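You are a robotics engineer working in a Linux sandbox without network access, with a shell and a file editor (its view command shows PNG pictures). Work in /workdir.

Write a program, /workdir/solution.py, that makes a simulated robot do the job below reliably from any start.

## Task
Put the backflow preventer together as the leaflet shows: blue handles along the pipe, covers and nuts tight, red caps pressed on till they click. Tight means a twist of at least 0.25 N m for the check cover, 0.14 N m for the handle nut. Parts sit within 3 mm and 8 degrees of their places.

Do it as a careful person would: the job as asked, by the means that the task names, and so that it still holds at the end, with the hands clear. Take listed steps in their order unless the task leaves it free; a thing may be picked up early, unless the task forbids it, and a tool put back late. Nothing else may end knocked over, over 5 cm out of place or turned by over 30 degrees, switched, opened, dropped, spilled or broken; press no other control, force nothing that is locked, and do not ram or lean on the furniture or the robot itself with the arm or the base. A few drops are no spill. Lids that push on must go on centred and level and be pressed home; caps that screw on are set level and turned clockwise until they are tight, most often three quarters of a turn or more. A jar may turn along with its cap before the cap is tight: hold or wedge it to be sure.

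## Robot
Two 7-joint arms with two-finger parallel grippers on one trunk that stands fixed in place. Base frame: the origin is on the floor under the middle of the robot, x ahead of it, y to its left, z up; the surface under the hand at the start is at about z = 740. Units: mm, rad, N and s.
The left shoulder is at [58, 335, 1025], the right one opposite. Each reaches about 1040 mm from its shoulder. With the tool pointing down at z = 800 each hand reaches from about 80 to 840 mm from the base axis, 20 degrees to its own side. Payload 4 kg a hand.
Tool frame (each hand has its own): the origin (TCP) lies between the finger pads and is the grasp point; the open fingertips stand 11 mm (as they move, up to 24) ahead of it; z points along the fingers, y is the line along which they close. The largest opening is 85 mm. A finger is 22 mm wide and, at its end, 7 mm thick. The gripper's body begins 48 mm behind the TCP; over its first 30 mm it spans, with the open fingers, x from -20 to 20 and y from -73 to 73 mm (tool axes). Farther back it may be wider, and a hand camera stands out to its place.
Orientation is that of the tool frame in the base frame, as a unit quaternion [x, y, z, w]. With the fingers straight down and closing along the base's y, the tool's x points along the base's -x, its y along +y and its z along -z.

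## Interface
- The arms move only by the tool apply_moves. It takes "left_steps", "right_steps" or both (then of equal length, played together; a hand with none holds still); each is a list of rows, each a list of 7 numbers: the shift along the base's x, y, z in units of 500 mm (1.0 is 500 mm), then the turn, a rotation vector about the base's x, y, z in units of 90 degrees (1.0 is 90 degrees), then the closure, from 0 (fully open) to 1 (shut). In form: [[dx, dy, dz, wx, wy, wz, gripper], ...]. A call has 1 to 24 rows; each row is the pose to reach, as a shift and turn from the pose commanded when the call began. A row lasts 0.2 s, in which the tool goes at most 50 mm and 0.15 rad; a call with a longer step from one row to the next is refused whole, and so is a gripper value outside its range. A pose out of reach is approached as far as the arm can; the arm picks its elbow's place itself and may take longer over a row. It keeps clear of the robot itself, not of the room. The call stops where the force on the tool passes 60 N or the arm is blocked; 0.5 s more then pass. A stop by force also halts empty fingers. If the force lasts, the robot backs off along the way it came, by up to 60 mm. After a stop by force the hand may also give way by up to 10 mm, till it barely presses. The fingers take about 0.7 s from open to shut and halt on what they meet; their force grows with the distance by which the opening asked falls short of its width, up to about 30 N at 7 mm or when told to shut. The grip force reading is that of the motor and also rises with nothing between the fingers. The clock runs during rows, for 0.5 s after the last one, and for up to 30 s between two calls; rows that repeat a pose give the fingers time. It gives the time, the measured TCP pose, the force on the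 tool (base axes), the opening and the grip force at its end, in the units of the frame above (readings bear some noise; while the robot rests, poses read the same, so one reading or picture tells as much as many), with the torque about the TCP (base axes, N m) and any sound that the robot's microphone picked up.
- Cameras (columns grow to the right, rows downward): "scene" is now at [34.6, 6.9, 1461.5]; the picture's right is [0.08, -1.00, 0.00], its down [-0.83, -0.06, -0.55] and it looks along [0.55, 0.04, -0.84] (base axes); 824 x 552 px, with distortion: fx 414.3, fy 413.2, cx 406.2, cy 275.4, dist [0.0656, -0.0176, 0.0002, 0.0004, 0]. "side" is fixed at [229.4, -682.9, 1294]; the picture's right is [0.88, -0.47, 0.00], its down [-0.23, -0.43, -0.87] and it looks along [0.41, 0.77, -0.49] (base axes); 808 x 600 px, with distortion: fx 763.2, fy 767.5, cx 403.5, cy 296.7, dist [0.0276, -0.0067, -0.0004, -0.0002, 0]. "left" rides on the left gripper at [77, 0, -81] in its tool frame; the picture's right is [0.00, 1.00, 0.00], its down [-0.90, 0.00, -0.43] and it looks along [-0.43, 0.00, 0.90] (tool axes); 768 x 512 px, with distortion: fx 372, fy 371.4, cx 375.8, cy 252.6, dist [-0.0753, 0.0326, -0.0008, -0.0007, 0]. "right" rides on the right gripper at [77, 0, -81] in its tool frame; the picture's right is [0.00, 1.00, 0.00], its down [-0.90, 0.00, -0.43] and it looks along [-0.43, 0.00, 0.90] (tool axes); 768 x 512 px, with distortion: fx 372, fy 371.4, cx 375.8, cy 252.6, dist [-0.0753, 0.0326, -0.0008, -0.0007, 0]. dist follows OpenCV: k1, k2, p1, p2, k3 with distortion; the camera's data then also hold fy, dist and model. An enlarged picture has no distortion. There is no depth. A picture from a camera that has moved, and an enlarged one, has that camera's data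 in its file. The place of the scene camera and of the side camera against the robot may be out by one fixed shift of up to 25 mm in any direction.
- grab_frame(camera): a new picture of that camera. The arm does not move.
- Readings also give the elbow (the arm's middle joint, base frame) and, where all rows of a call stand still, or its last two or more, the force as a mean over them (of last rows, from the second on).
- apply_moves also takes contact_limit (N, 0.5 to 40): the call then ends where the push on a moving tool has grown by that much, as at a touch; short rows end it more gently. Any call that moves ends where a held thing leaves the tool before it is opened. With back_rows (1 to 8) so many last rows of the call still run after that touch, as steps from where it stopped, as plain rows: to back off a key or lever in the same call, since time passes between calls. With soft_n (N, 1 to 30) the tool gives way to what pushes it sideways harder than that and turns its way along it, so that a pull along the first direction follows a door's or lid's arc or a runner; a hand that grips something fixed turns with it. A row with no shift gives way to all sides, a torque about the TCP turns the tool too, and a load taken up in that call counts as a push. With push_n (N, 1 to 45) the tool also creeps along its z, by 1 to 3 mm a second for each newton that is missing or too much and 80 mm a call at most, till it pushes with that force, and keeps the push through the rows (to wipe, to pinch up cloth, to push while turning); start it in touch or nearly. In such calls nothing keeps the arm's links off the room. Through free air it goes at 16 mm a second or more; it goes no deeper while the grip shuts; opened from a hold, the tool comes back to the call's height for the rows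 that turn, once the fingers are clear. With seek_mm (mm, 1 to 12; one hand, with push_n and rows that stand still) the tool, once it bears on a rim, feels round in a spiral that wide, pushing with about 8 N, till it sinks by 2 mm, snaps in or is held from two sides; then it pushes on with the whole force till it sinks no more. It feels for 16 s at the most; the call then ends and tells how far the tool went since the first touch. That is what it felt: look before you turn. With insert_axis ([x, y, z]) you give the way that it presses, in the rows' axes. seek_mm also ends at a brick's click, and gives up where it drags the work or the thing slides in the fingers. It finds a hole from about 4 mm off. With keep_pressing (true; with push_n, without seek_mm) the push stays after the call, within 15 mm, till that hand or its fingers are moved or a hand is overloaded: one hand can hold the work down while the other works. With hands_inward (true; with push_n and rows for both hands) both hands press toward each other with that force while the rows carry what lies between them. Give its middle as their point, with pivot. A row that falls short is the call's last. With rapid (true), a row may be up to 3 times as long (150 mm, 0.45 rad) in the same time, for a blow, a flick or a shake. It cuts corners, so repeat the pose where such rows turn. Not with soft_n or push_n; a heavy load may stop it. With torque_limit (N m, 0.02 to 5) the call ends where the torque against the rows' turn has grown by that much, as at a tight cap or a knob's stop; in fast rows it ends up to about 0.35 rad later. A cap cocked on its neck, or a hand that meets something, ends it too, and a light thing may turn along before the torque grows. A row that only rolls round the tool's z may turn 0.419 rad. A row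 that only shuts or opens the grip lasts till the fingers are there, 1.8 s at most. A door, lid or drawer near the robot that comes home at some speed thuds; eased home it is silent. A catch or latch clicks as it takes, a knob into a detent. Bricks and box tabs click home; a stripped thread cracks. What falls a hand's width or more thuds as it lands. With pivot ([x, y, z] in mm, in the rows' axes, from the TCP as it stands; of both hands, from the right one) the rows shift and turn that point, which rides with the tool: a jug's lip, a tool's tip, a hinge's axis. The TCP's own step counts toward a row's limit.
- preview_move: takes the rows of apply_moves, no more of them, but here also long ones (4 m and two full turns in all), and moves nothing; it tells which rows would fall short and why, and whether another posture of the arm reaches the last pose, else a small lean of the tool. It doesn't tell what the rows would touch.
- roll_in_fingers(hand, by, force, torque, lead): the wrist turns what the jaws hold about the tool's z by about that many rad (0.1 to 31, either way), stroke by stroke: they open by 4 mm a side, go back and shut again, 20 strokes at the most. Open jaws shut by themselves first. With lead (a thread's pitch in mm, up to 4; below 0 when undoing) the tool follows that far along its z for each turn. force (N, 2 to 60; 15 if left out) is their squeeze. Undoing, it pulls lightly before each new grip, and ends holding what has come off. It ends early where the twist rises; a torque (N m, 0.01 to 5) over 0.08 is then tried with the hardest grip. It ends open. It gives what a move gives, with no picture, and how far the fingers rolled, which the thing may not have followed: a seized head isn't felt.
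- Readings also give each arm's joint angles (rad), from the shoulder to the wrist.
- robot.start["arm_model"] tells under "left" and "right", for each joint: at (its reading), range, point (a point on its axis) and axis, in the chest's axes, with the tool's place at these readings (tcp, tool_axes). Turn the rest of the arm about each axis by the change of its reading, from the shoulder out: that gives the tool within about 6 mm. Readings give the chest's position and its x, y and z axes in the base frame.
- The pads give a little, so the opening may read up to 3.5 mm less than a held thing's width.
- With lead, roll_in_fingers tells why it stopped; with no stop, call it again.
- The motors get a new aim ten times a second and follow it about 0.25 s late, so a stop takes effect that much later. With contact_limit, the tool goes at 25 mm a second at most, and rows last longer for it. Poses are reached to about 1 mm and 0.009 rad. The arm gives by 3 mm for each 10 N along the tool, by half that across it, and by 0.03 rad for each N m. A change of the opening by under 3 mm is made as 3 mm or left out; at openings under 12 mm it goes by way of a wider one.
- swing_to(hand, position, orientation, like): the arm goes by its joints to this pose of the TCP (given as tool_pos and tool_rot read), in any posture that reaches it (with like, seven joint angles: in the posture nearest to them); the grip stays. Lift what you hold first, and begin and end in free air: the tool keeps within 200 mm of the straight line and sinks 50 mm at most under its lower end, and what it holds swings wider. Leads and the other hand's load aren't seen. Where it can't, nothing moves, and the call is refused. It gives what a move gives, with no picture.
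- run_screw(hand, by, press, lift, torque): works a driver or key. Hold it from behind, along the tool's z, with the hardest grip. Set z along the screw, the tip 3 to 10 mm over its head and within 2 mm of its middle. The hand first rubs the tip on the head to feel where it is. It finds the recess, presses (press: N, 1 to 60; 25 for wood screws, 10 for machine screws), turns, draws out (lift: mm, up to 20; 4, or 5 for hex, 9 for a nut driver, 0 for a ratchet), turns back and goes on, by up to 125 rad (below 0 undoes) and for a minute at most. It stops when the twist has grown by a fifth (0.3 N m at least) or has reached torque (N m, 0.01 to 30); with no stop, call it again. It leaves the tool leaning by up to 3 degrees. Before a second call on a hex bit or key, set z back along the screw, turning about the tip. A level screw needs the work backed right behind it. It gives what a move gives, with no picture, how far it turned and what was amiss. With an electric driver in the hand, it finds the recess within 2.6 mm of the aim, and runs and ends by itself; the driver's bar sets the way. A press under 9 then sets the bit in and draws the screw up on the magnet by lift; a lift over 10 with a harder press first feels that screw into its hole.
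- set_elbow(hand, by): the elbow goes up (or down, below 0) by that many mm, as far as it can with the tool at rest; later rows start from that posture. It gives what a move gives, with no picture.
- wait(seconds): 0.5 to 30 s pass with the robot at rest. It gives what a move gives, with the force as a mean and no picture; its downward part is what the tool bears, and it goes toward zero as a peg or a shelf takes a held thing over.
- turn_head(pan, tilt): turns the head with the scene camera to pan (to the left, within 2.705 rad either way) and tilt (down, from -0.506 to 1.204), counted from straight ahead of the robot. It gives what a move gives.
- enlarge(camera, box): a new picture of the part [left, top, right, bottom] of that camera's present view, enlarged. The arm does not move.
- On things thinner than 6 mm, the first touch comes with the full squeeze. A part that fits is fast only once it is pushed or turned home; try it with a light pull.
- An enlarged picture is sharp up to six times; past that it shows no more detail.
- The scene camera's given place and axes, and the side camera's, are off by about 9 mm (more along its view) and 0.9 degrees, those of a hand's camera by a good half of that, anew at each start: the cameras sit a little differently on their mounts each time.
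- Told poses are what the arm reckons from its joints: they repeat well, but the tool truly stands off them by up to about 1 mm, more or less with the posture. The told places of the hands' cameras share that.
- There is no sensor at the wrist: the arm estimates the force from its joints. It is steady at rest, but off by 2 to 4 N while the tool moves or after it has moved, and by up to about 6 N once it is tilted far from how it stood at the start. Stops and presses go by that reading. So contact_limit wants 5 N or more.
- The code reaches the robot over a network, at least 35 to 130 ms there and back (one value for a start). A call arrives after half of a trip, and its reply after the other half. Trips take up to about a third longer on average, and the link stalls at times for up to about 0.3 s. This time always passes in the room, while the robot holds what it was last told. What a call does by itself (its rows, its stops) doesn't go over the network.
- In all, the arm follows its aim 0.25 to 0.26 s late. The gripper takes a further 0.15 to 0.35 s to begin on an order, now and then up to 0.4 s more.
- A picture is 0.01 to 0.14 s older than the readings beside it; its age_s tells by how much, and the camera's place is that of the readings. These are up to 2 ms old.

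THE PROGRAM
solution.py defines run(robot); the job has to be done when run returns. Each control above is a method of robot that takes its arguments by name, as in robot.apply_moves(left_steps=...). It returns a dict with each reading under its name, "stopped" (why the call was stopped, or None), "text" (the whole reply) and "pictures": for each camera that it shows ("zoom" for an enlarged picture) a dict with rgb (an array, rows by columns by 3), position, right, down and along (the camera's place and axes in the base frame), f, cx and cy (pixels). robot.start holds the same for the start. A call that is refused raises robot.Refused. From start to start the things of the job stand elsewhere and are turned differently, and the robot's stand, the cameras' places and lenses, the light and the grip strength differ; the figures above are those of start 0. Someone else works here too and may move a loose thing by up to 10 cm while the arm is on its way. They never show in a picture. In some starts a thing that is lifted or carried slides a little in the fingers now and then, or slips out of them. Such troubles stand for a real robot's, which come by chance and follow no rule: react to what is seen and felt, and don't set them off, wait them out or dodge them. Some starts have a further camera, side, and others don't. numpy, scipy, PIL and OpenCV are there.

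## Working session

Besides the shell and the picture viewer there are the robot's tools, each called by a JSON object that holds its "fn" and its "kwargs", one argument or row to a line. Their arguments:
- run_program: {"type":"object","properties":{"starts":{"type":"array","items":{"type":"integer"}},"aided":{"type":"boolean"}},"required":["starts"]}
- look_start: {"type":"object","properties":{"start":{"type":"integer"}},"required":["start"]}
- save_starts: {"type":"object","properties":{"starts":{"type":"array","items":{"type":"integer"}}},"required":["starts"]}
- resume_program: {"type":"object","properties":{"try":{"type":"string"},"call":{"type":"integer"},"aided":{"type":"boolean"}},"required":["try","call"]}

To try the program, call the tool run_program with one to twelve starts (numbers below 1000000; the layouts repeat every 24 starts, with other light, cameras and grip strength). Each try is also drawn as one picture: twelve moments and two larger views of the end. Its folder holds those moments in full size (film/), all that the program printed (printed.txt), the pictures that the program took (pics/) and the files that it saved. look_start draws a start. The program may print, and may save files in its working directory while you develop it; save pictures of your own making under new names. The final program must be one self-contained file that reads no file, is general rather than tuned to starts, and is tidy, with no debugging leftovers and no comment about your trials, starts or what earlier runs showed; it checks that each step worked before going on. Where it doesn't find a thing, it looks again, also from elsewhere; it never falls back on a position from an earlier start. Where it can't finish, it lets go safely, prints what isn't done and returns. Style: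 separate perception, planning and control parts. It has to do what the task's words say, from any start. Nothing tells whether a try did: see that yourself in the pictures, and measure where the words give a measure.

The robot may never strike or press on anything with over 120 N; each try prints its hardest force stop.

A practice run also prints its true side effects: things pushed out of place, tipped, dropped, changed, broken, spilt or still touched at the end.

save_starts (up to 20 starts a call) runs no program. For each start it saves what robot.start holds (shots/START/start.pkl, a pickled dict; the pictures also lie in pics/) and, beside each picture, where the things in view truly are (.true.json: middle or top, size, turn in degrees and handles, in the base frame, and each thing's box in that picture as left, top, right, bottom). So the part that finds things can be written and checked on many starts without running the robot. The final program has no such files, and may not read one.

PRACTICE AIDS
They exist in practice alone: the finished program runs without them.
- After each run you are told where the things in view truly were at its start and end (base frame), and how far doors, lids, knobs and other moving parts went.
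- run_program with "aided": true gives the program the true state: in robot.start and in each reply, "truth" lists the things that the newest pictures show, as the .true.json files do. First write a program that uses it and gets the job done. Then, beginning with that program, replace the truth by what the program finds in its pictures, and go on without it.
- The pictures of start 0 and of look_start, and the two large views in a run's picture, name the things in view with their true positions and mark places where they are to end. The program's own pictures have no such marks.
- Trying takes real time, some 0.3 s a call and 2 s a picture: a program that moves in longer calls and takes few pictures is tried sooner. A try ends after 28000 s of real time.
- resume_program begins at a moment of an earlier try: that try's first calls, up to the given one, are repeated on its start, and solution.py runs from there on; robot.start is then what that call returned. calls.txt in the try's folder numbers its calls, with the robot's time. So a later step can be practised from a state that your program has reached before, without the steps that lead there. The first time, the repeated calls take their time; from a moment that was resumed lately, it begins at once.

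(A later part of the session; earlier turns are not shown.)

```bash
cd /workdir && cat src/30_vision.py src/32_find.py
```

```text
# ======================================================================================
# Perception: pictures, and fitting shapes to their edges
# ======================================================================================

CAMERA_PITCH = np.radians(25.5)
CAMERA_MOUNT = pose((77, 0, -81), turn(-CAMERA_PITCH * Y) @ turn(np.pi / 2 * UP))
STANCE_ERROR = 0.35
GLINT = 0.6 * UP                    # from the middle of a wire to the light on it


def tints(rgb):
    """For each pixel the logarithms of red over green, of blue over green, and of the brightness."""
    red, green, blue = cv2.split(cv2.log(cv2.GaussianBlur(np.float32(rgb), (0, 0), 0.8) + 6))
    return red - green, blue - green, (red + green + blue) / 3


def table_tint(rgb):
    """The commonest green in a picture, which tells the camera's colour cast."""
    samples, tint = np.dstack(tints(rgb)[:2])[::4, ::4].reshape(-1, 2), np.array([-0.15, -0.17])
    for width in (0.12, 0.1, 0.07, 0.05, 0.04, 0.04):
        tint = np.average(samples, 0, np.exp(-0.5 * ((samples - tint) ** 2).sum(1) / width ** 2) + 1e-12)
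    return tint


def likeness(name, red, blue, light):
    """How much each pixel has the colour of this thing, from its tints against the table's."""
    if name == "table":
        return rise(np.hypot(red - 0.02, blue + 0.015), 0.13, 0.08)
    if name == "wood":
        return rise(np.hypot(red - 0.36, (blue + 0.28) / 1.3), 0.21, 0.13)
    if name == "plate":
        return rise(np.hypot(red - 0.04, blue - 0.22), 0.15, 0.09) * rise(light, 0.1, -0.1)
    if name == "cap":
        return rise(red + 0.8 * blue, 0.45, 0.75)
    if name == "handle":
        return rise(blue - red, 0.3, 0.55)
    if name == "poppet":
        return rise(-blue - 1.6 * red, -0.15, 0.1) * rise(-blue, 0.25, 0.45)
    if name == "cover":
        return rise(red - blue, 0.7, 0.95) * rise(-blue - 1.6 * red, 0.05, -0.15) * rise(red + 0.8 * blue, 0.5, 0.3)
    grey = rise(blue + 0.75 * red, 0.0, 0.18) * rise(red, 0.04, 0.1) * rise(red, 0.55, 0.4)
    if name == "gasket":
        return grey * rise(light, -0.3, -0.6)
    if name == "seat":
        return grey * rise(blue, -0.15, -0.05) * rise(light, -0.7, -0.3)
    return grey * rise(blue, -0.3, -0.05)


class View:
    """A hand camera's picture without distortion, and where it was taken from."""

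    def __init__(self, picture, tool, mount, tint, opening):
        self.focal = np.array([picture["f"], picture.get("fy", picture["f"])], float)
        self.centre = np.array([picture["cx"], picture["cy"]], float)
        self.rgb = np.asarray(picture["rgb"])
        if picture.get("dist") is not None:
            matrix = np.array([[self.focal[0], 0, self.centre[0]], [0, self.focal[1], self.centre[1]], [0, 0, 1]])
            self.rgb = cv2.undistort(self.rgb, matrix, np.array(picture["dist"], float))
        self.size = np.array(self.rgb.shape[1::-1])
        self.tool, self.mount, self.tint, self.fingers = tool, mount, tint, fingers_shape(opening)
        self.layers = []

    @property
    def pose(self):
        return self.tool @ self.mount

    @property
    def eye(self):
        return self.pose[:3, 3]

    @cached_property
    def colours(self):
        """The picture's tints against the table's. Warm colours that are overexposed get their red back."""
        red, blue, light = tints(self.rgb)
        red, blue = red - np.float32(self.tint[0]), blue - np.float32(self.tint[1])
        red[(self.rgb[..., 0] > 250) & (blue < -0.08) & (red < 0.3)] = 0.3
        table = np.hypot(red, blue) < 0.06
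        return red, blue, light - (np.median(light[table]) if table.mean() > 0.05 else np.median(light) - 0.15)

    def clear_of(self, solids=()):
        """1 where the picture shows neither the fingers nor one of these solids, else 0."""
        mask = np.ones(self.rgb.shape[:2], np.uint8)
        for shape, where in [(self.fingers, self.tool), *solids]:
            corners = np.clip(self.project(apply(where, shape.vertices)), -2e4, 2e4).round().astype(np.int32)
            for face in corners[shape.faces[shape.facing(apply(inverse(where), self.eye))]]:
                cv2.fillConvexPoly(mask, face, 0)
        return cv2.erode(mask, np.ones((5, 5)), borderValue=0).astype(np.float32)

    def pixels(self, local):
        return local[..., :2] / np.maximum(local[..., 2:], 1.0) * self.focal + self.centre

    def project(self, points):
        return self.pixels(apply(inverse(self.pose), points))

    def scale(self, point):
        """Pixels for each mm at this point."""
        return self.focal[0] / max(apply(inverse(self.pose), point)[2], 20.0)

    def shows(self, points):
        """Which of the points are in the picture and not behind the fingers."""
        pixels = self.project(points)
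        inside = (pixels > 4).all(1) & (pixels < self.size - 5).all(1)
        return inside & ~self.fingers.hides(self.mount[:3, 3], apply(inverse(self.tool), points))

    def layer(self, depth):
        """The smoothed picture, halved so many times."""
        while len(self.layers) <= depth:
            self.layers.append(cv2.pyrDown(self.layers[-1]) if self.layers
                               else cv2.GaussianBlur(self.rgb.astype(np.float32), (0, 0), 0.8))
        return self.layers[depth]

    def glints(self, point):
        """How much brighter and redder each pixel is than its surroundings, on the scale of a wire at this point."""
        red, _, light = self.colours
        image = np.float32(light + 4 * np.minimum(red, 0.2))
        fine, coarse = (cv2.GaussianBlur(image, (0, 0), width * self.scale(point)) for width in (0.4, 1.4))
        return np.tanh((fine - coarse) / 0.15) * self.clear_of()

    def edges_across(self, pixels, normals, reach):
        """The strongest edges that cross short lines: their offsets in pixels, weights and pixel size."""
        depth = int(np.clip(np.ceil(np.log2(reach / 9)), 0, 3))
        steps = np.arange(-np.ceil(reach / 2 ** depth) - 2, np.ceil(reach / 2 ** depth) + 3)
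        line = pixels[:, None] / 2 ** depth + steps[:, None] * normals[:, None]
        profile = 0
        for aside in (-2, 0, 2):
            where = (line + aside * normals[:, None, ::-1] * (1, -1)).astype(np.float32)
            profile += cv2.remap(self.layer(depth), where, None, cv2.INTER_LINEAR, borderMode=cv2.BORDER_REPLICATE) / 3
        slope = np.linalg.norm(profile[:, 2:] - profile[:, :-2], axis=2) / 2
        a, b, c = slope[:, :-2], slope[:, 1:-1], slope[:, 2:]
        strength = np.where((b > a) & (b >= c), b, 0)
        offset = steps[2:-2] + np.clip(0.5 * (a - c) / np.minimum(a - 2 * b + c, -1e-6), -0.5, 0.5)
        best = np.argsort(-strength, 1)[:, :4]
        strength = np.take_along_axis(strength, best, 1) ** 2
        return np.take_along_axis(offset, best, 1) * 2 ** depth, strength / (strength + 30), 2 ** depth


def play_about(lever, axes, shifts, turns):
    """Rows of shift and turn for a pose that may slide along these axes, and turn round them with this lever."""
    return np.array([np.r_[size * axis, 0, 0, 0] for size, axis in zip(shifts, axes)]
                    + [size * np.r_[np.cross(axis, lever), axis] for size, axis in zip(turns, axes)])


@dataclass
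class Fit:
    pose: np.ndarray
    match: float = 0.0              # the share of the outline that lies on edges in the pictures
    outline: float = 0.0            # how many points of outline were looked at
    mount_error: tuple = (0.0,) * 6


def edge_evidence(shape, where, view, camera, reach, hiders):
    """For points on the shape's outline: how its shift and turn, and the camera's, move each across
    its edge, and the picture's edges near it. All are in pixels of the layer that was searched."""
    eye, scale = camera[:3, 3], view.scale(where[:3, 3])
    spacing = max(5.0, 0.6 * reach * scale) / view.focal[0]
    local, along = shape.on_edges(*shape.outline(apply(inverse(where), eye), spacing))
    points, along = apply(where, local), along @ where[:3, :3].T
    keep = view.shows(points)
    for other, its_pose in hiders:
        keep &= ~other.hides(apply(inverse(its_pose), eye), apply(inverse(its_pose), points))
    if keep.sum() < 4:
        return None
    points, seen, along = points[keep], apply(inverse(camera), points[keep]), along[keep] @ camera[:3, :3]
    pixels = view.pixels(seen)
    normals = unit(view.pixels(seen + 0.01 * along) - pixels)[:, ::-1] * (1, -1)
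    offsets, weights, size = view.edges_across(pixels, normals, max(reach * scale, 3.0))
    pull = np.c_[normals * view.focal, -(normals * (pixels - view.centre)).sum(1)] / seen[:, 2:] / size
    outer = pull @ camera[:3, :3].T
    return (np.c_[outer, np.cross(points - where[:3, 3], outer)], -np.c_[pull, np.cross(seen, pull)],
            offsets / size, weights)


def fit_shape(shape, guess, views, doubt, reaches, hiders=(), stance=STANCE_ERROR, mount_doubt=None):
    """Moves the shape till its edges lie on the pictures' edges.

    doubt is how far the guess may be out (six standard deviations, or their covariance); reaches are the
    distances at which edges are sought, pass by pass. The tool may stand off each told pose by stance.
    With mount_doubt, the camera's seat on the hand is fitted too."""
    stations = [tuple(view.tool[:3, 3]) for view in views]
    slots = [12 + 3 * list(dict.fromkeys(stations)).index(station) for station in stations]
    spread = np.full(max(slots) + 3, max(stance, 1e-6))
    spread[6:12] = 1e-6 if mount_doubt is None else mount_doubt
    prior = np.diag(spread ** -2.0)
    prior[:6, :6] = np.linalg.inv(doubt if np.ndim(doubt) == 2 else np.diag(np.square(doubt)))
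    state, match = np.zeros(len(spread)), 0.0
    for reach in reaches:
        rows = []
        for view, slot in zip(views, slots):
            camera = shifted(view.pose, state[slot:slot + 3]) @ nudged(np.eye(4), state[6:12])
            evidence = edge_evidence(shape, nudged(guess, state[:6]), view, camera, reach, hiders)
            if evidence:
                slope = np.zeros((len(evidence[0]), len(state)))
                slope[:, :6], slope[:, 6:12], slope[:, slot:slot + 3] = *evidence[:2], -evidence[0][:, :3]
                rows.append((slope, *evidence[2:]))
        if not rows:
            return Fit(guess)
        slope, offsets, weights = map(np.concatenate, zip(*rows))
        step = np.zeros(len(state))
        for width in np.geomspace(max(np.abs(offsets).max() / 2, 1.0), 1.0, 7):
            share = weights * np.exp(-0.5 * ((offsets - (slope @ step)[:, None]) / width) ** 2)
            total = share.sum(1)
            trust = total / (total + 0.15) / (2 * width) ** 2
            step = np.linalg.solve(slope.T @ (slope * trust[:, None]) + prior,
                                   slope.T @ (trust * (share * offsets).sum(1) / (total + 1e-9)) - prior @ state)
        state, match = state + step, float(share.max(1).mean())
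    return Fit(nudged(guess, state[:6]), match, len(offsets), state[6:12])


def fit_wire(guess, views, moves):
    """Moves the spring till its wire runs along the pictures' glints; the shiny wire shows no true outline.

    The rows of moves are the shifts and turns by which the guess may be out. The best of many random poses
    are kept and scattered anew, ever less widely."""
    chance, wire, middle = np.random.default_rng(0), wire_points(np.linspace(-4, 4, 75)), apply(guess, SPRING.middle)
    glints, best = [view.glints(middle) for view in views], np.zeros((1, len(moves) + 2))
    for scatter in np.r_[1, np.geomspace(0.4, 0.02, 13)]:
        states = best[chance.integers(len(best), size=3000)]
        states += scatter * chance.normal(size=states.shape) * chance.random((len(states), 1)) ** 0.5
        steps, spin, screw = states[:, 2:] @ moves, 3 * states[:, :1], 2 * states[:, 1:2]
        rots = Rotation.from_rotvec(steps[:, 3:]).as_matrix() @ guess[:3, :3]
        origins = guess[:3, 3] + steps[:, :3] + rots[:, :, 2] * (SPRING.middle[2] + screw * 4.95 / (2 * np.pi))
        rots = rots @ Rotation.from_rotvec((spin + screw) * UP).as_matrix()
        points = wire @ rots.transpose(0, 2, 1) + origins[:, None] + GLINT
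        scores = np.mean([cv2.remap(image, np.float32(view.project(points)), None, cv2.INTER_LINEAR).mean(1)
                          for view, image in zip(views, glints)], 0)
        order = np.argsort(0.008 * np.square(states[:, 1:]).sum(1) - scores)
        best = states[order[:150]]
    return Fit(pose(origins[order[0]], rots[order[0]]) @ pose(-SPRING.middle), 1.25 * float(scores[order[0]]))


# ======================================================================================
# Perception: maps of the table, and finding the body and the parts
# ======================================================================================

CELL, MAP_CORNER, MAP_SHAPE = 2.0, np.array([180.0, -680.0]), (420, 760)


def cells(points):
    """The map's row and column under each point."""
    index = np.clip(np.rint((points[..., :2] - MAP_CORNER) / CELL), 0, np.array(MAP_SHAPE) - 1).astype(np.intp)
    return index[..., 0], index[..., 1]


def cell_points(rows, columns, height):
    return np.stack([MAP_CORNER[0] + CELL * rows, MAP_CORNER[1] + CELL * columns, height + 0 * rows], -1)


def disc(radius):
    return cv2.getStructuringElement(cv2.MORPH_ELLIPSE, (2 * round(radius / CELL) + 1,) * 2)


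def map_to_picture(view, height):
    """The homography from the map, at this height, to the view's pixels."""
    plane = np.array([[0, CELL, MAP_CORNER[0]], [CELL, 0, MAP_CORNER[1]], [0, 0, height], [0, 0, 1]])
    return np.c_[np.diag([*view.focal, 1])[:, :2], [*view.centre, 1]] @ inverse(view.pose)[:3] @ plane


def from_above(view, image, height):
    """An image of the view laid onto the map, as if all in it were at this height."""
    return cv2.warpPerspective(image, map_to_picture(view, height), MAP_SHAPE[::-1],
                               flags=cv2.INTER_LINEAR | cv2.WARP_INVERSE_MAP)


class Survey:
    """Views of the table, with what is already known in them left out."""

    def __init__(self, views, known=()):
        self.views, self.known, self.clear = views, list(known), [view.clear_of(known) for view in views]

    def leave_out(self, solids):
        self.known += solids
        self.clear = [clear * view.clear_of(solids) for view, clear in zip(self.views, self.clear)]

    def confine(self, area):
        """Leaves out what does not stand against this area of the table."""
        for view, clear in zip(self.views, self.clear):
            clear *= cv2.warpPerspective(np.uint8(area), map_to_picture(view, TABLE), tuple(map(int, view.size)))

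    def showing(self, point, count):
        """The nearest views that show the point and what is round it."""
        around = point + 15 * np.array([X, Y, -X, -Y])
        views = [view for view, clear in zip(self.views, self.clear) if view.shows(around).all()
                 and clear[tuple(np.int32(view.project(around).T[::-1]))].any()]
        return sorted(views, key=lambda view: length(view.eye - point))[:count]

    def images(self, *names):
        return [clear * np.minimum(sum(likeness(name, *view.colours) for name in names), 1)
                for view, clear in zip(self.views, self.clear)]

    def laid(self, images, height):
        return np.array([from_above(view, image, height) for view, image in zip(self.views, images)])

    def agreed(self, images, height):
        """The mean of the images over the views that show each cell at this height."""
        return self.laid(images, height).sum(0) / (self.laid(self.clear, height).sum(0) + 0.3)


def stamp(heights, shape, where):
    """Raises a map of heights to a solid's upper faces."""
    points = apply(where, shape.vertices)
    faces = shape.faces[shape.normals @ where[2, :3] > 0.01]
    tops, layer = points[faces, 2].max(1), np.zeros_like(heights)
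    corners = np.rint((points[:, 1::-1] - MAP_CORNER[::-1]) / CELL).astype(np.int32)
    for k in np.argsort(tops):
        cv2.fillConvexPoly(layer, corners[faces[k]], float(tops[k]))
    np.maximum(heights, layer, out=heights)


@dataclass
class Ground:
    """The fixed things: the heights of table, boards and whatever is large; where the table is, and where bare."""
    heights: np.ndarray
    top: np.ndarray
    bare: np.ndarray


def hull(points):
    """The map of the convex hull of these (column, row) cells."""
    return cv2.fillConvexPoly(np.zeros(MAP_SHAPE, np.uint8), cv2.convexHull(np.int32(points)), 1) > 0


def opened(image, radius):
    """The map without what is narrower than a disc of this radius."""
    return cv2.morphologyEx(np.float32(image), cv2.MORPH_OPEN, disc(radius))


def map_ground(survey, body):
    """A cell is as high as the lowest point over it through which table, board or cloth was seen."""
    table, plate = survey.images("table"), np.zeros(MAP_SHAPE, np.float32)
    stamp(plate, block((-172, -72, 0), (172, 72, 1)), body)
    green = opened(survey.agreed(table, TABLE) > 0.5, 8) > 0
    corners = np.argwhere(green)[:, ::-1]
    top, room = hull(corners), hull(np.vstack([corners, corners * (1, 0)]))
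    patches, _ = ndimage.label(opened((survey.agreed(survey.images("wood"), BOARD) > 0.5) & top & (plate == 0), 8))
    boards = np.zeros(MAP_SHAPE, bool)
    for patch in np.flatnonzero(np.bincount(patches.ravel()) * CELL ** 2 > 8000)[1:]:
        boards |= hull(np.argwhere(patches == patch)[:, ::-1])
    cloth = cv2.dilate(opened(survey.agreed(survey.images("cap"), CLOTH - 30) > 0.4, 15), disc(30)) > 0
    lowest = np.float32(np.select([boards | (plate > 0) | ~top, cloth], [TABLE, CLOTH], TALL))
    bare, beside = np.zeros(MAP_SHAPE, bool), cv2.dilate(np.uint8(green), disc(30)) & top
    for view, seen in zip(survey.views, survey.laid(table, TABLE) * beside > 0.8):
        bare |= seen
        eye = (view.eye[1::-1] - MAP_CORNER[::-1]) / CELL
        for height in np.arange(TABLE, min(TALL, view.eye[2] - 50), 15):
            shrink = (view.eye[2] - height) / (view.eye[2] - TABLE)
            through = cv2.warpAffine(np.uint8(seen & green | boards), np.c_[shrink * np.eye(2), (1 - shrink) * eye],
                                     MAP_SHAPE[::-1]) > 0
            lowest[through] = np.minimum(lowest[through], height)
    lowest[bare] = TABLE
    large = np.minimum(lowest, cv2.dilate(opened(cv2.morphologyEx(lowest, cv2.MORPH_CLOSE, disc(4)), 40), disc(20)))
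    return Ground(np.float32(np.select([~room, boards], [TALL, BOARD], large)), top, bare & ~boards)


def find_body(survey, shape=BODY, mount_doubt=None):
    """Finds the plate by its colour, then fits the body's shape to it either way round."""
    plate = survey.agreed(survey.images("plate"), TABLE + 10)[::2, ::2]
    offsets = np.moveaxis(np.mgrid[-48:49, -48:49], 0, -1) * 2 * CELL
    guesses = []
    for yaw in np.radians(np.arange(0, 180, 3)):
        along, across = np.abs(offsets @ level(yaw)[:2]), np.abs(offsets @ level(yaw + np.pi / 2)[:2])
        inside = (along < 160) & (across < 60)
        score = cv2.filter2D(plate, -1, np.float32(inside) * 2 - ((along < 176) & (across < 76)),
                             borderType=cv2.BORDER_CONSTANT)
        guesses.append((score.max(), yaw, np.unravel_index(score.argmax(), score.shape)))
    _, yaw, (row, column) = max(guesses)
    middle = cell_points(2 * row, 2 * column, TABLE)
    views = survey.showing(middle, 3)
    return max((fit_shape(shape, pose(middle, turn(a * UP)), views, [10, 10, 0.1, 1e-3, 1e-3, 0.08], [12, 8, 5, 3, 2],
                          stance=STANCE_ERROR if mount_doubt is None else 3.0, mount_doubt=mount_doubt)
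                for a in (yaw, yaw + np.pi)), key=lambda fit: fit.match)


def colour_patches(kind, survey, area):
    """The points of the area at which the views agree best on a patch of the part's colour and size."""
    images, size = survey.images(kind.name), np.hypot(*kind.shape.vertices[:, :2].T).max()
    heights, scores = TABLE + kind.middle[2] + np.arange(0, 21, 5), []
    for height in heights:
        colour = survey.agreed(images, height) ** 1.5
        scores.append(cv2.filter2D(colour - opened(colour, size + 4), -1, disc(size) / disc(size).sum()))
    best = np.max(scores, 0) * area
    while best.max() > 0.04:
        row, column = np.unravel_index(best.argmax(), MAP_SHAPE)
        yield cell_points(row, column, heights[np.argmax([score[row, column] for score in scores])])
        cv2.circle(best, (int(column), int(row)), round(1.4 * kind.radius / CELL), 0, -1)


SIGHT_LINES = sphere(np.radians(12))


@lru_cache(None)
def templates(kind):
    """The attitudes in which a part is sought; and, for each line of sight, points of its outline,
    their directions, and points of its surface, all about its middle."""
    axes = [axis for axis in sphere(np.radians(15)) if axis[2] > -1e-6 or not kind.two_way]
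    spins = np.arange(0, kind.spin - 1e-6, np.radians(15)) if kind.spin else [0.0]
    attitudes = np.array([swing(UP, axis) @ turn(spin * UP) for axis in axes for spin in spins])
    shape, looks = kind.shape.at(-kind.middle), []
    for eye in SIGHT_LINES * 250:
        edge, share = shape.outline(eye, kind.radius / 250 / 12)
        chosen = np.linspace(0, len(edge), 64, False).astype(int)
        looks.append((*shape.on_edges(edge[chosen], share[chosen]), shape.surface(eye, 24)))
    return (attitudes, *map(np.array, zip(*looks)))


def template_scores(kind, view, near, offsets, pixel):
    """How well the view bears out the part in each attitude, with its middle at each offset from near."""
    attitudes, *looks = templates(kind)
    distance = length(view.eye - near)
    frame = swing(view.pose[:3, 2], near - view.eye) @ view.pose[:3, :3]

    def flat(points):
        local = points @ frame
        return local[..., :2] * distance / (distance + local[..., 2:]) / pixel

    shifts = np.rint(flat(offsets)).astype(int)
    play = np.abs(shifts).max()
    half = play + int(1.15 * kind.radius / pixel) + 2
    grid = np.moveaxis(np.mgrid[-half:half + 1, -half:half + 1], 0, -1)
    where = view.project(near + grid * pixel @ frame[:, :2].T).astype(np.float32)
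    depth = int(np.clip(np.log2(1.3 * pixel * view.scale(near)), 0, 3))
    patch = cv2.remap(view.layer(depth), where / 2 ** depth, None, cv2.INTER_LINEAR)
    slopes = np.gradient(patch, axis=(0, 1))
    tensor = ((slopes[0] + 1j * slopes[1]) ** 2).sum(2)
    channels = [abs(tensor) / (abs(tensor) + 120) * np.cos(np.angle(tensor) / 2 - k * np.pi / 8) ** 6 for k in range(8)]
    channels.append(likeness(kind.name, *(cv2.remap(tint, where, None, cv2.INTER_LINEAR) for tint in view.colours)))
    shown = view.shows((near + grid * pixel @ frame[:, :2].T).reshape(-1, 3)).reshape(grid.shape[:2])
    windows = np.lib.stride_tricks.sliding_window_view(np.float32(np.where(shown, channels, 0.3)),
                                                       (2 * play + 1,) * 2, (1, 2))
    line = np.argmax((view.eye - near) @ attitudes @ SIGHT_LINES.T, 1)
    outline, along, surface = (look[line] @ attitudes.transpose(0, 2, 1) for look in looks)
    along = along @ frame
    channel = np.rint(np.arctan2(-along[..., 0], along[..., 1]) / (np.pi / 8)).astype(int) % 8
    total = 0
    for points, channel, weight in ((outline, channel, 1.0), (surface, np.full(surface.shape[:2], 8), 0.5)):
        index = np.rint(flat(points)).astype(int) + half - play
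        total += weight * sum(windows[channel[:, k], index[:, k, 0], index[:, k, 1]]
                              for k in range(points.shape[1])) / points.shape[1]
    return total[:, shifts[:, 0] + play, shifts[:, 1] + play]


def standing_out(part, views):
    """How much more of the part's colour the views show inside its outline than just outside."""
    gains = [0.0]
    for view in views:
        corners, rim = view.project(apply(part.pose, part.kind.shape.vertices)), 5 * view.scale(part.middle)
        low = np.int32(np.clip(corners.min(0) - rim, 0, view.size - 1))
        high = np.int32(np.clip(corners.max(0) + rim, low + 1, view.size))
        colour = likeness(part.kind.name, *(tint[low[1]:high[1], low[0]:high[0]] for tint in view.colours))
        outside = np.ones(colour.shape, np.uint8)
        for face in np.int32(np.rint(corners - low))[part.kind.shape.faces]:
            cv2.fillConvexPoly(outside, face, 0)
        away = cv2.distanceTransform(outside, cv2.DIST_L2, 3) / rim
        inner, outer = colour[away == 0], colour[(away > 0.25) & (away < 1)]
        if len(inner) and len(outer):
            gains.append(inner.mean() - outer.mean())
    return max(float(np.sum(gains)) / (len(views) + 0.3), 0.0)


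def recognise(kind, views, near, within, hiders=()):
    """The pose, with its middle within so many mm of near, in which the part explains the views best."""
    pixel = max(kind.radius / 16, 0.7)
    steps = np.arange(-round(within / pixel), round(within / pixel) + 1) * pixel
    offsets = np.array(list(itertools.product(steps, steps, steps[::2])))
    attitudes = templates(kind)[0]
    scores = sum(template_scores(kind, view, near, offsets, pixel) for view in views)
    lowest = (attitudes[:, 2] @ (kind.shape.vertices - kind.middle).T).min(1)
    scores[lowest[:, None] + offsets[:, 2] + near[2] < TABLE - 3] = 0
    best, axes = scores.max(1), attitudes[:, :, 2]
    chosen = [np.argmax(best * (axes[:, 2] > 0.999))]
    for _ in range(5):
        chosen.append(np.argmax(best))
        alike = axes @ axes[chosen[-1]]
        best = best * ((np.abs(alike) if kind.two_way else alike) < 0.93)
    finest = 2.5 / max(view.scale(near) for view in views)
    found = []
    for rank, k in enumerate(chosen):
        guess = pose(near + offsets[scores[k].argmax()], attitudes[k])
        lean = 0.15 if rank else 1e-3
        fit = fit_shape(kind.shape.at(-kind.middle), guess, views, [3, 3, 3, lean, lean, 0.15],
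                        np.geomspace(2.5 * pixel, min(finest, pixel), 5), hiders)
        part = Part(kind, fit.pose @ pose(-kind.middle), fit.match)
        found.append(((fit.match - 0.15) * fit.outline ** 0.5 * (0.3 + standing_out(part, views))
                      * (1.0 if rank else 1.08), rank, part))
    return max(found)[2]


def find_parts(survey, ground, wanted, dismissed):
    """The likeliest so many parts of each kind. Kinds that are easily told come first and are then left out.
    A part counts for less where a closer look has found none before."""
    tall = (ground.heights > BOARD) & (cv2.dilate(ground.heights, disc(60)) > CLOTH + 40)
    survey.confine(cv2.erode(np.uint8(ground.top), disc(6)))
    area = cv2.erode(np.uint8(ground.top), disc(40), borderValue=0) & cv2.erode(np.uint8(~tall), disc(12))
    parts = []
    for kind in (COVER, HANDLE, POPPET, CAP, SEAT, GASKET, SPRING, NUT):
        rated = []
        for point in itertools.islice(colour_patches(kind, survey, area), wanted[kind] and wanted[kind] + 6):
            views = survey.showing(point, 4)
            if views:
                part = recognise(kind, views, point, 10, survey.known[:1])
                doubts = sum(old.kind is kind and length(old.middle - part.middle) < 15 for old in dismissed)
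                rated.append((part.match * (0.3 + standing_out(part, views)) * 0.75 ** doubts, part))
        chosen = []
        for rating, part in sorted(rated, key=lambda pair: -pair[0]):
            part.rating = rating  #DEV
            if rating > 0.25 and all(length((other.middle - part.middle)[:2]) > 12 for other in chosen):
                chosen.append(part)
        find_parts.extra[kind] = chosen[wanted[kind]:]  #DEV
        parts += chosen[:wanted[kind]]
        survey.leave_out([part.solid for part in chosen[:wanted[kind]]])
    return parts
find_parts.extra = {}  #DEV
```

```bash
cd /workdir && cat src/34_measure.py src/40_arm.py src/60_hand.py
```

```text
# ======================================================================================
# Perception: measuring things from close by
# ======================================================================================

MOUNT_DOUBT = [4, 4, 8, 0.01, 0.01, 0.01]


def fit_mount(views, body, hiders=()):
    """From wide and enlarged views in turn: the body's fit and the camera's seat on the hand."""
    for these, doubt, reaches in ((views[::2], [15, 15, 2, 0.003, 0.003, 0.1], [20, 14, 9, 5, 3, 2]),
                                  (views, [5, 5, 2, 0.002, 0.002, 0.1], [4, 2, 1, 0.6, 0.4])):
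        fit = fit_shape(BODY, body, these, doubt, reaches, hiders, mount_doubt=MOUNT_DOUBT)
        body, mount = fit.pose, views[0].mount @ nudged(np.eye(4), np.array(fit.mount_error))
        for view in views:
            view.mount = mount
    return fit, mount


def refit_spring(spring, views, shift):
    """The spring fitted anew, from where it is thought to be and from lying level there."""
    axis = spring.pose[:3, 2]
    guesses = [spring.pose]
    if 0.1 < abs(axis[2]) < 0.95:
        middle = spring.middle - UP * min(abs(axis[2]) * SPRING.middle[2], spring.middle[2] - TABLE - 7.7)
        guesses.append(pose(middle, swing(UP, unit(axis * (1, 1, 0)))) @ pose(-SPRING.middle))
    fit = max((fit_wire(guess, views, play_about(-guess[:3, :3] @ SPRING.middle, np.eye(3), [2.5 * shift] * 3,
                                                 [0.17 * shift] * 3)) for guess in guesses), key=lambda fit: fit.match)
    found = Part(SPRING, fit.pose, fit.match)
    return Part(SPRING, pose(found.middle - SPRING.middle), fit.match) if np.sin(found.tilt) < 0.04 else found


def refit(part, views, hiders=(), shift=1.5):
    """The part fitted anew. One that stands straight is kept so, and one sunk in a surface is put back on it."""
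    if part.kind is SPRING:
        return refit_spring(part, views, shift)
    lean = 0.05 if part.tilt > 0.02 else 1e-3
    fit = fit_shape(part.kind.shape, part.pose, views, [shift, shift, shift, lean, lean, 0.05], [2, 1, 0.6, 0.4], hiders)
    found = Part(part.kind, fit.pose, fit.match)
    for surface in (TABLE, BOARD):
        if 0.7 < surface - found.foot < 5:
            fit = fit_shape(part.kind.shape, shifted(found.pose, (surface - found.foot) * UP), views,
                            [shift, shift, 0.01, lean / 5, lean / 5, 0.05], [2, 1, 0.6, 0.4], hiders)
            return Part(part.kind, fit.pose, fit.match)
    return found


def convincing(part):
    """Whether a fit is good enough to act on."""
    return part.match > 0.36


def fit_load(load, hold, view, play=1.0):
    """A held part's pose in the tool's frame. The pads centre it; it may have slid or pivoted between them."""
    guess = view.tool @ load.pose
    lever = guess[:3, 3] - apply(view.tool, (fingertip(hold.width) - 4) * UP)
    shifts, turns = ((1.5,) * 3, (0.06,) * 3) if hold is WALL_PINCH else ((play, 0.3, play), (0.01, 0.03 * play, 0.02))
    moves = play_about(lever, view.tool[:3, :3].T, shifts, turns)
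    if load.kind is SPRING:
        fit = fit_wire(guess, [view], moves)
    else:
        fit = fit_shape(load.kind.shape, guess, [view], moves.T @ moves, np.geomspace(2.5 * play, 0.3, 5), stance=0)
    return Part(load.kind, inverse(view.tool) @ fit.pose, fit.match)


def fit_at_place(kind, where, views, hiders):
    """The best fit of a part that should be at about this pose, turned anyhow if it is screwed on."""
    spins = np.radians([0, 15, 30, 45] if kind.tight else [0])
    fit = max((fit_shape(kind.shape, where @ pose(rot=turn(spin * UP)), views, [0.6, 0.6, 2.5, 0.03, 0.03, 0.12],
                         [2.5, 1.5, 0.8, 0.4], hiders) for spin in spins), key=lambda fit: fit.match)
    return Part(kind, fit.pose, fit.match)


def offsets(part, body, place):
    """How far a part is off its place: sideways, upward, and in angle."""
    local = Part(part.kind, inverse(body) @ part.pose)
    local = local.flipped() if part.kind.two_way and local.tilt > np.pi / 2 else local
    askew = abs(wrap(heading(local.pose[:3, 0]), np.pi)) if part.kind is HANDLE else 0
    return length(local.middle[:2] - place), local.pose[2, 3] - part.kind.home, max(local.tilt, askew)


def sits_home(part, body, place):
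    aside, above, angle = offsets(part, body, place)
    return convincing(part) and aside < 2.5 and abs(above) < (4 if part.kind is SPRING else 2.8) and angle < 0.125


def is_started(part, body, place):
    """Whether a part sits so that pressing or turning will bring it home."""
    aside, above, angle = offsets(part, body, place)
    if part.kind is GASKET:
        return aside < 9 and above < 16 and angle < 0.6
    return (part.kind is CAP or part.kind.tight) and aside < 3 and above < 11 and angle < 0.17


# ======================================================================================
# Planning: what an arm can reach, and by which way
# ======================================================================================

DOWN = np.diag([-1.0, 1.0, -1.0])


def tool_rot(yaw, lean=(0, 0, 0)):
    """The tool turned by yaw from its resting orientation, then leant by a horizontal rotation vector."""
    return turn(lean) @ turn(yaw * UP) @ DOWN


def yaw_and_lean(rot):
    lean = rotvec_of(swing(-UP, rot[:, 2])) if rot[2, 2] > -1 + 1e-10 else np.zeros(3)
    return heading((turn(-lean) @ rot @ DOWN)[:, 0]), lean


class Reach:
    """A shoulder-elbow-wrist model of one arm, with the elbow up."""

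    def __init__(self, model, chest):
        point = np.array(model["point"])
        self.shoulder = point[1] + chest
        self.upper, self.fore = length(point[3] - point[1]), length(point[5] - point[3])
        self.hand = length(model["tcp"] - point[5])
        self.roll_sign = -np.sign(np.dot(model["axis"][6], np.array(model["tool_axes"])[2]))
        self.bend_limit = model["range"][5][1]

    def wrist(self, tool):
        return tool[:3, 3] - self.hand * tool[:3, 2]

    def azimuth(self, point):
        return heading(point - self.shoulder)

    def elbow(self, tool):
        line = self.wrist(tool) - self.shoulder
        span, along = length(line), unit(line)
        near = min((span ** 2 + self.upper ** 2 - self.fore ** 2) / (2 * span), self.upper)
        return self.shoulder + near * along + np.sqrt(self.upper ** 2 - near ** 2) * unit(UP - along[2] * along)

    def ring(self, tool):
        """The wrist's level distance from the shoulder, and the least and most that it may be at that height."""
        line = self.wrist(tool) - self.shoulder
        least = max(280 ** 2 - line[2] ** 2, self.fore ** 2 - (self.upper - line[2]) ** 2, 150 ** 2) ** 0.5
        return length(line[:2]), least, max((self.upper + self.fore - 12) ** 2 - line[2] ** 2, 0) ** 0.5

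    def spare(self, tool):
        """How far, in mm, the pose is from being out of reach; below zero if it is."""
        out, least, most = self.ring(tool)
        bend = angle_between(self.wrist(tool) - self.elbow(tool), tool[:3, 2])
        return min(most - out, out - least, (self.bend_limit - 0.08 - bend) * 200)

    def strain(self, *tools):
        """A cost for working in these poses: it grows near the arm's limits and is infinite past them."""
        spare = min(self.spare(tool) for tool in tools)
        twist = abs(self.twist(tools[0])) if spare > 0 else np.inf
        return 0.3 * max(25 - spare, 0) + 0.5 * twist + 10 * max(twist - 2.4, 0) if twist < 2.9 else np.inf

    def pulled_in(self, tool):
        """The nearest pose at this height that the arm reaches with ease."""
        out, least, most = self.ring(tool)
        return shifted(tool, (np.clip(out, least + 20, most - 6) - out) * level(self.azimuth(self.wrist(tool))))

    def twist(self, tool):
        """The last joint's angle: zero with the camera on the far side, growing with yaw."""
        across = np.cross(level(self.azimuth(self.wrist(tool))), UP)
        hinge = np.cross(tool[:3, 2], unit(self.wrist(tool) - self.elbow(tool)))
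        hinge = hinge * np.sign(hinge @ across) + 0.1 * across
        return float(np.arctan2(hinge @ tool[:3, 0], hinge @ tool[:3, 1])) * -1

    def way(self, start, goal, twist_now, step, turn_step):
        """Poses from start to goal that turn the way round which the last joint allows."""
        (yaw0, lean0), (yaw1, lean1) = yaw_and_lean(start[:3, :3]), yaw_and_lean(goal[:3, :3])
        by = wrap(yaw1 - yaw0)
        twist = twist_now + wrap(self.twist(start) - twist_now)
        swung = wrap(self.azimuth(self.wrist(goal)) - self.azimuth(self.wrist(start)))
        if abs(twist + by - swung) > np.pi + 0.15 * (abs(by) < 0.5):
            by -= 2 * np.pi * np.sign(twist + by - swung)
        count = int(np.ceil(max(length(goal[:3, 3] - start[:3, 3]) / step,
                                np.hypot(by, length(lean1 - lean0)) / turn_step, 1)))
        return [pose(start[:3, 3] + (goal[:3, 3] - start[:3, 3]) * t,
                     tool_rot(yaw0 + by * t, lean0 + (lean1 - lean0) * t))
                for t in np.arange(1, count + 1) / count]


# ======================================================================================
# Control: one hand
# ======================================================================================

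class Setback(Exception):
    """A step did not go as planned; it may be tried again."""


class Missing(Setback):
    """A thing is not where it was thought to be."""


class Link:
    """The robot's controls, with its latest readings and the sounds that it has heard."""

    def __init__(self, robot):
        self.robot, self.readings, self.sounds = robot, robot.start, []

    def call(self, control, **arguments):
        try:
            reply = getattr(self.robot, control)(**arguments)
        except self.robot.Refused as refusal:
            raise Setback(f"{control} was refused: {refusal}") from refusal
        if "left_tool_pos" in reply:
            self.readings = reply
        self.sounds += [line for line in reply["text"].splitlines() if line.startswith("heard")]
        trace(self, control, arguments, reply)  #DEV
        return reply


class Hand:
    """Moves one arm and its gripper, and keeps track of the pose last commanded and of what it holds."""

    def __init__(self, link, side):
        self.link, self.side = link, side
        start = link.robot.start
        self.reach = Reach(start["arm_model"][side], np.array(start["chest position"]))
        self.posture = self.reading("joint angles")
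        self.aim, self.asked = self.pose, min(self.opening, 85.0)
        self.mount, self.lens = CAMERA_MOUNT, start["pictures"][side]
        self.tint = table_tint(self.lens["rgb"])
        self.load, self.hold = None, None       # the part held, with its pose in the tool's frame, and how
        self.taken = None                       # that part as it was taken, or as it last slid to

    def reading(self, name):
        return np.array(self.link.readings[f"{self.side}_{name}"], float)

    @property
    def pose(self):
        return pose(self.reading("tool_pos"), Rotation.from_quat(self.reading("tool_rot")).as_matrix())

    @property
    def opening(self):
        return float(self.reading("opening"))

    @property
    def twist(self):
        return self.reach.roll_sign * self.reading("joint angles")[6]

    @property
    def pinching(self):
        """Whether something keeps the fingers from closing as far as they were asked to."""
        return self.opening > self.asked + 1.0

    @property
    def points(self):
        """Points on the hand and its load, in the tool's frame."""
        load = [apply(self.load.pose, self.load.kind.shape.vertices)] if self.load else []
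        return np.vstack([HAND_POINTS, finger_points(round(self.opening)), finger_points(round(self.asked)), *load])

    def play(self, poses, **options):
        """Runs through the poses, in as few calls as may be. Tells why it stopped short, if it did."""
        while poses:
            rows = [np.r_[(p[:3, 3] - self.aim[:3, 3]) / 500,
                          rotvec_of(p[:3, :3] @ self.aim[:3, :3].T) / (np.pi / 2), 1 - self.asked / 85]
                    for p in poses[:24]]
            count = next((k + 1 for k, row in enumerate(rows) if length(row[3:6]) > 1.7), len(rows))
            reply = self.link.call("apply_moves", **options,
                                   **{f"{self.side}_steps": [row.tolist() for row in rows[:count]]})
            why = reply["stopped"] or ("a pose was out of reach" if "out of reach" in reply["text"] else None)
            if why and "held thing left" in why and self.pinching:
                count = 1 + int(np.argmin([length(p[:3, 3] - self.pose[:3, 3]) + 100 * length(p[:3, :3] - self.pose[:3, :3])
                                           for p in poses[:count]]))
                self.aim, poses = self.pose, poses[count:]
                poses = self.reach.way(self.aim, poses[0], self.twist, 40, 0.125) + poses[1:] if poses else []
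            elif why or "push_n" in options:
                self.aim = self.pose
                return why
            else:
                self.aim, poses = poses[count - 1], poses[count:]
        return None

    def line(self, *goals, step=42.0):
        """The rows' poses for going through the goals in straight lines."""
        poses, twist = [self.aim], self.twist
        for goal in goals:
            way = self.reach.way(poses[-1], goal, twist, step, 0.13)
            for p in way:
                twist += wrap(self.reach.twist(p) - twist)
            poses += way
        return poses[1:]

    def move(self, *goals, step=42.0):
        """Moves through the goals and comes to rest at the last."""
        why = self.play(self.line(*goals, step=step) + [goals[-1]] * 2)
        if not why and length(self.pose[:3, 3] - self.aim[:3, 3]) > 1.2:
            self.aim = self.pose
            why = self.play(self.line(goals[-1], step=10) + [goals[-1]] * 2)
        if why:
            raise Setback(why)
        self.aim = nudged(self.aim, 0.3 * np.r_[self.pose[:3, 3] - self.aim[:3, 3],
                                                rotvec_of(self.pose[:3, :3] @ self.aim[:3, :3].T)])

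    def adjust(self, goal):
        """A short move that brings the measured pose, not the commanded one, to the goal."""
        self.move(goal @ inverse(self.pose) @ self.aim, step=8)

    def feel(self, by, limit=6.0, step=2.0):
        """Moves by this shift till something is touched. Gives the distance left."""
        count, goal = int(np.clip(np.ceil(length(by) / step), 1, 22)), self.pose[:3, 3] + by
        why = self.play([shifted(self.aim, by * min(k / count, 1)) for k in range(1, count + 2)], contact_limit=limit)
        if why and "out of reach" in why:
            raise Setback(why)
        return max(float((goal - self.pose[:3, 3]) @ unit(by)), 0.0) if why else 0.0

    def push(self, force, **options):
        """Presses straight down for a moment."""
        self.play([self.aim] * 6, push_n=force, insert_axis=[0, 0, -1], **options)

    def grip(self, opening):
        self.asked = float(np.clip(opening, 0, 85))
        self.play([self.aim] * 2)

    def use(self, control, **arguments):
        """Calls one of the robot's own routines for this hand, and gives its report."""
        reply = self.link.call(control, hand=self.side, **arguments)
        self.aim = self.pose
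        return reply["text"]

    def picture(self, box=None):
        """A view through the hand's camera: the whole of it, or this box of pixels enlarged."""
        if box is None:
            picture = self.link.call("grab_frame", camera=self.side)["pictures"][self.side]
        else:
            picture = self.link.call("enlarge", camera=self.side, box=[int(v) for v in box])["pictures"]["zoom"]
        keep(self, picture, box)  #DEV
        return View(picture, self.pose, self.mount, self.tint, self.opening)

    def close_up(self, point, span):
        """An enlarged view, span mm high, round this point."""
        local = apply(inverse(self.pose @ self.mount), point)
        size = np.array(np.shape(self.lens["rgb"])[1::-1])
        half = size / size[1] * np.clip(round(span * self.lens["f"] / local[2] / 4) * 2, size[1] // 12, size[1] // 2)
        middle = np.clip(np.round(local[:2] / local[2] * self.lens["f"] + (self.lens["cx"], self.lens["cy"])),
                         half, size - half)
        return self.picture([*(middle - half), *(middle + half)])
```

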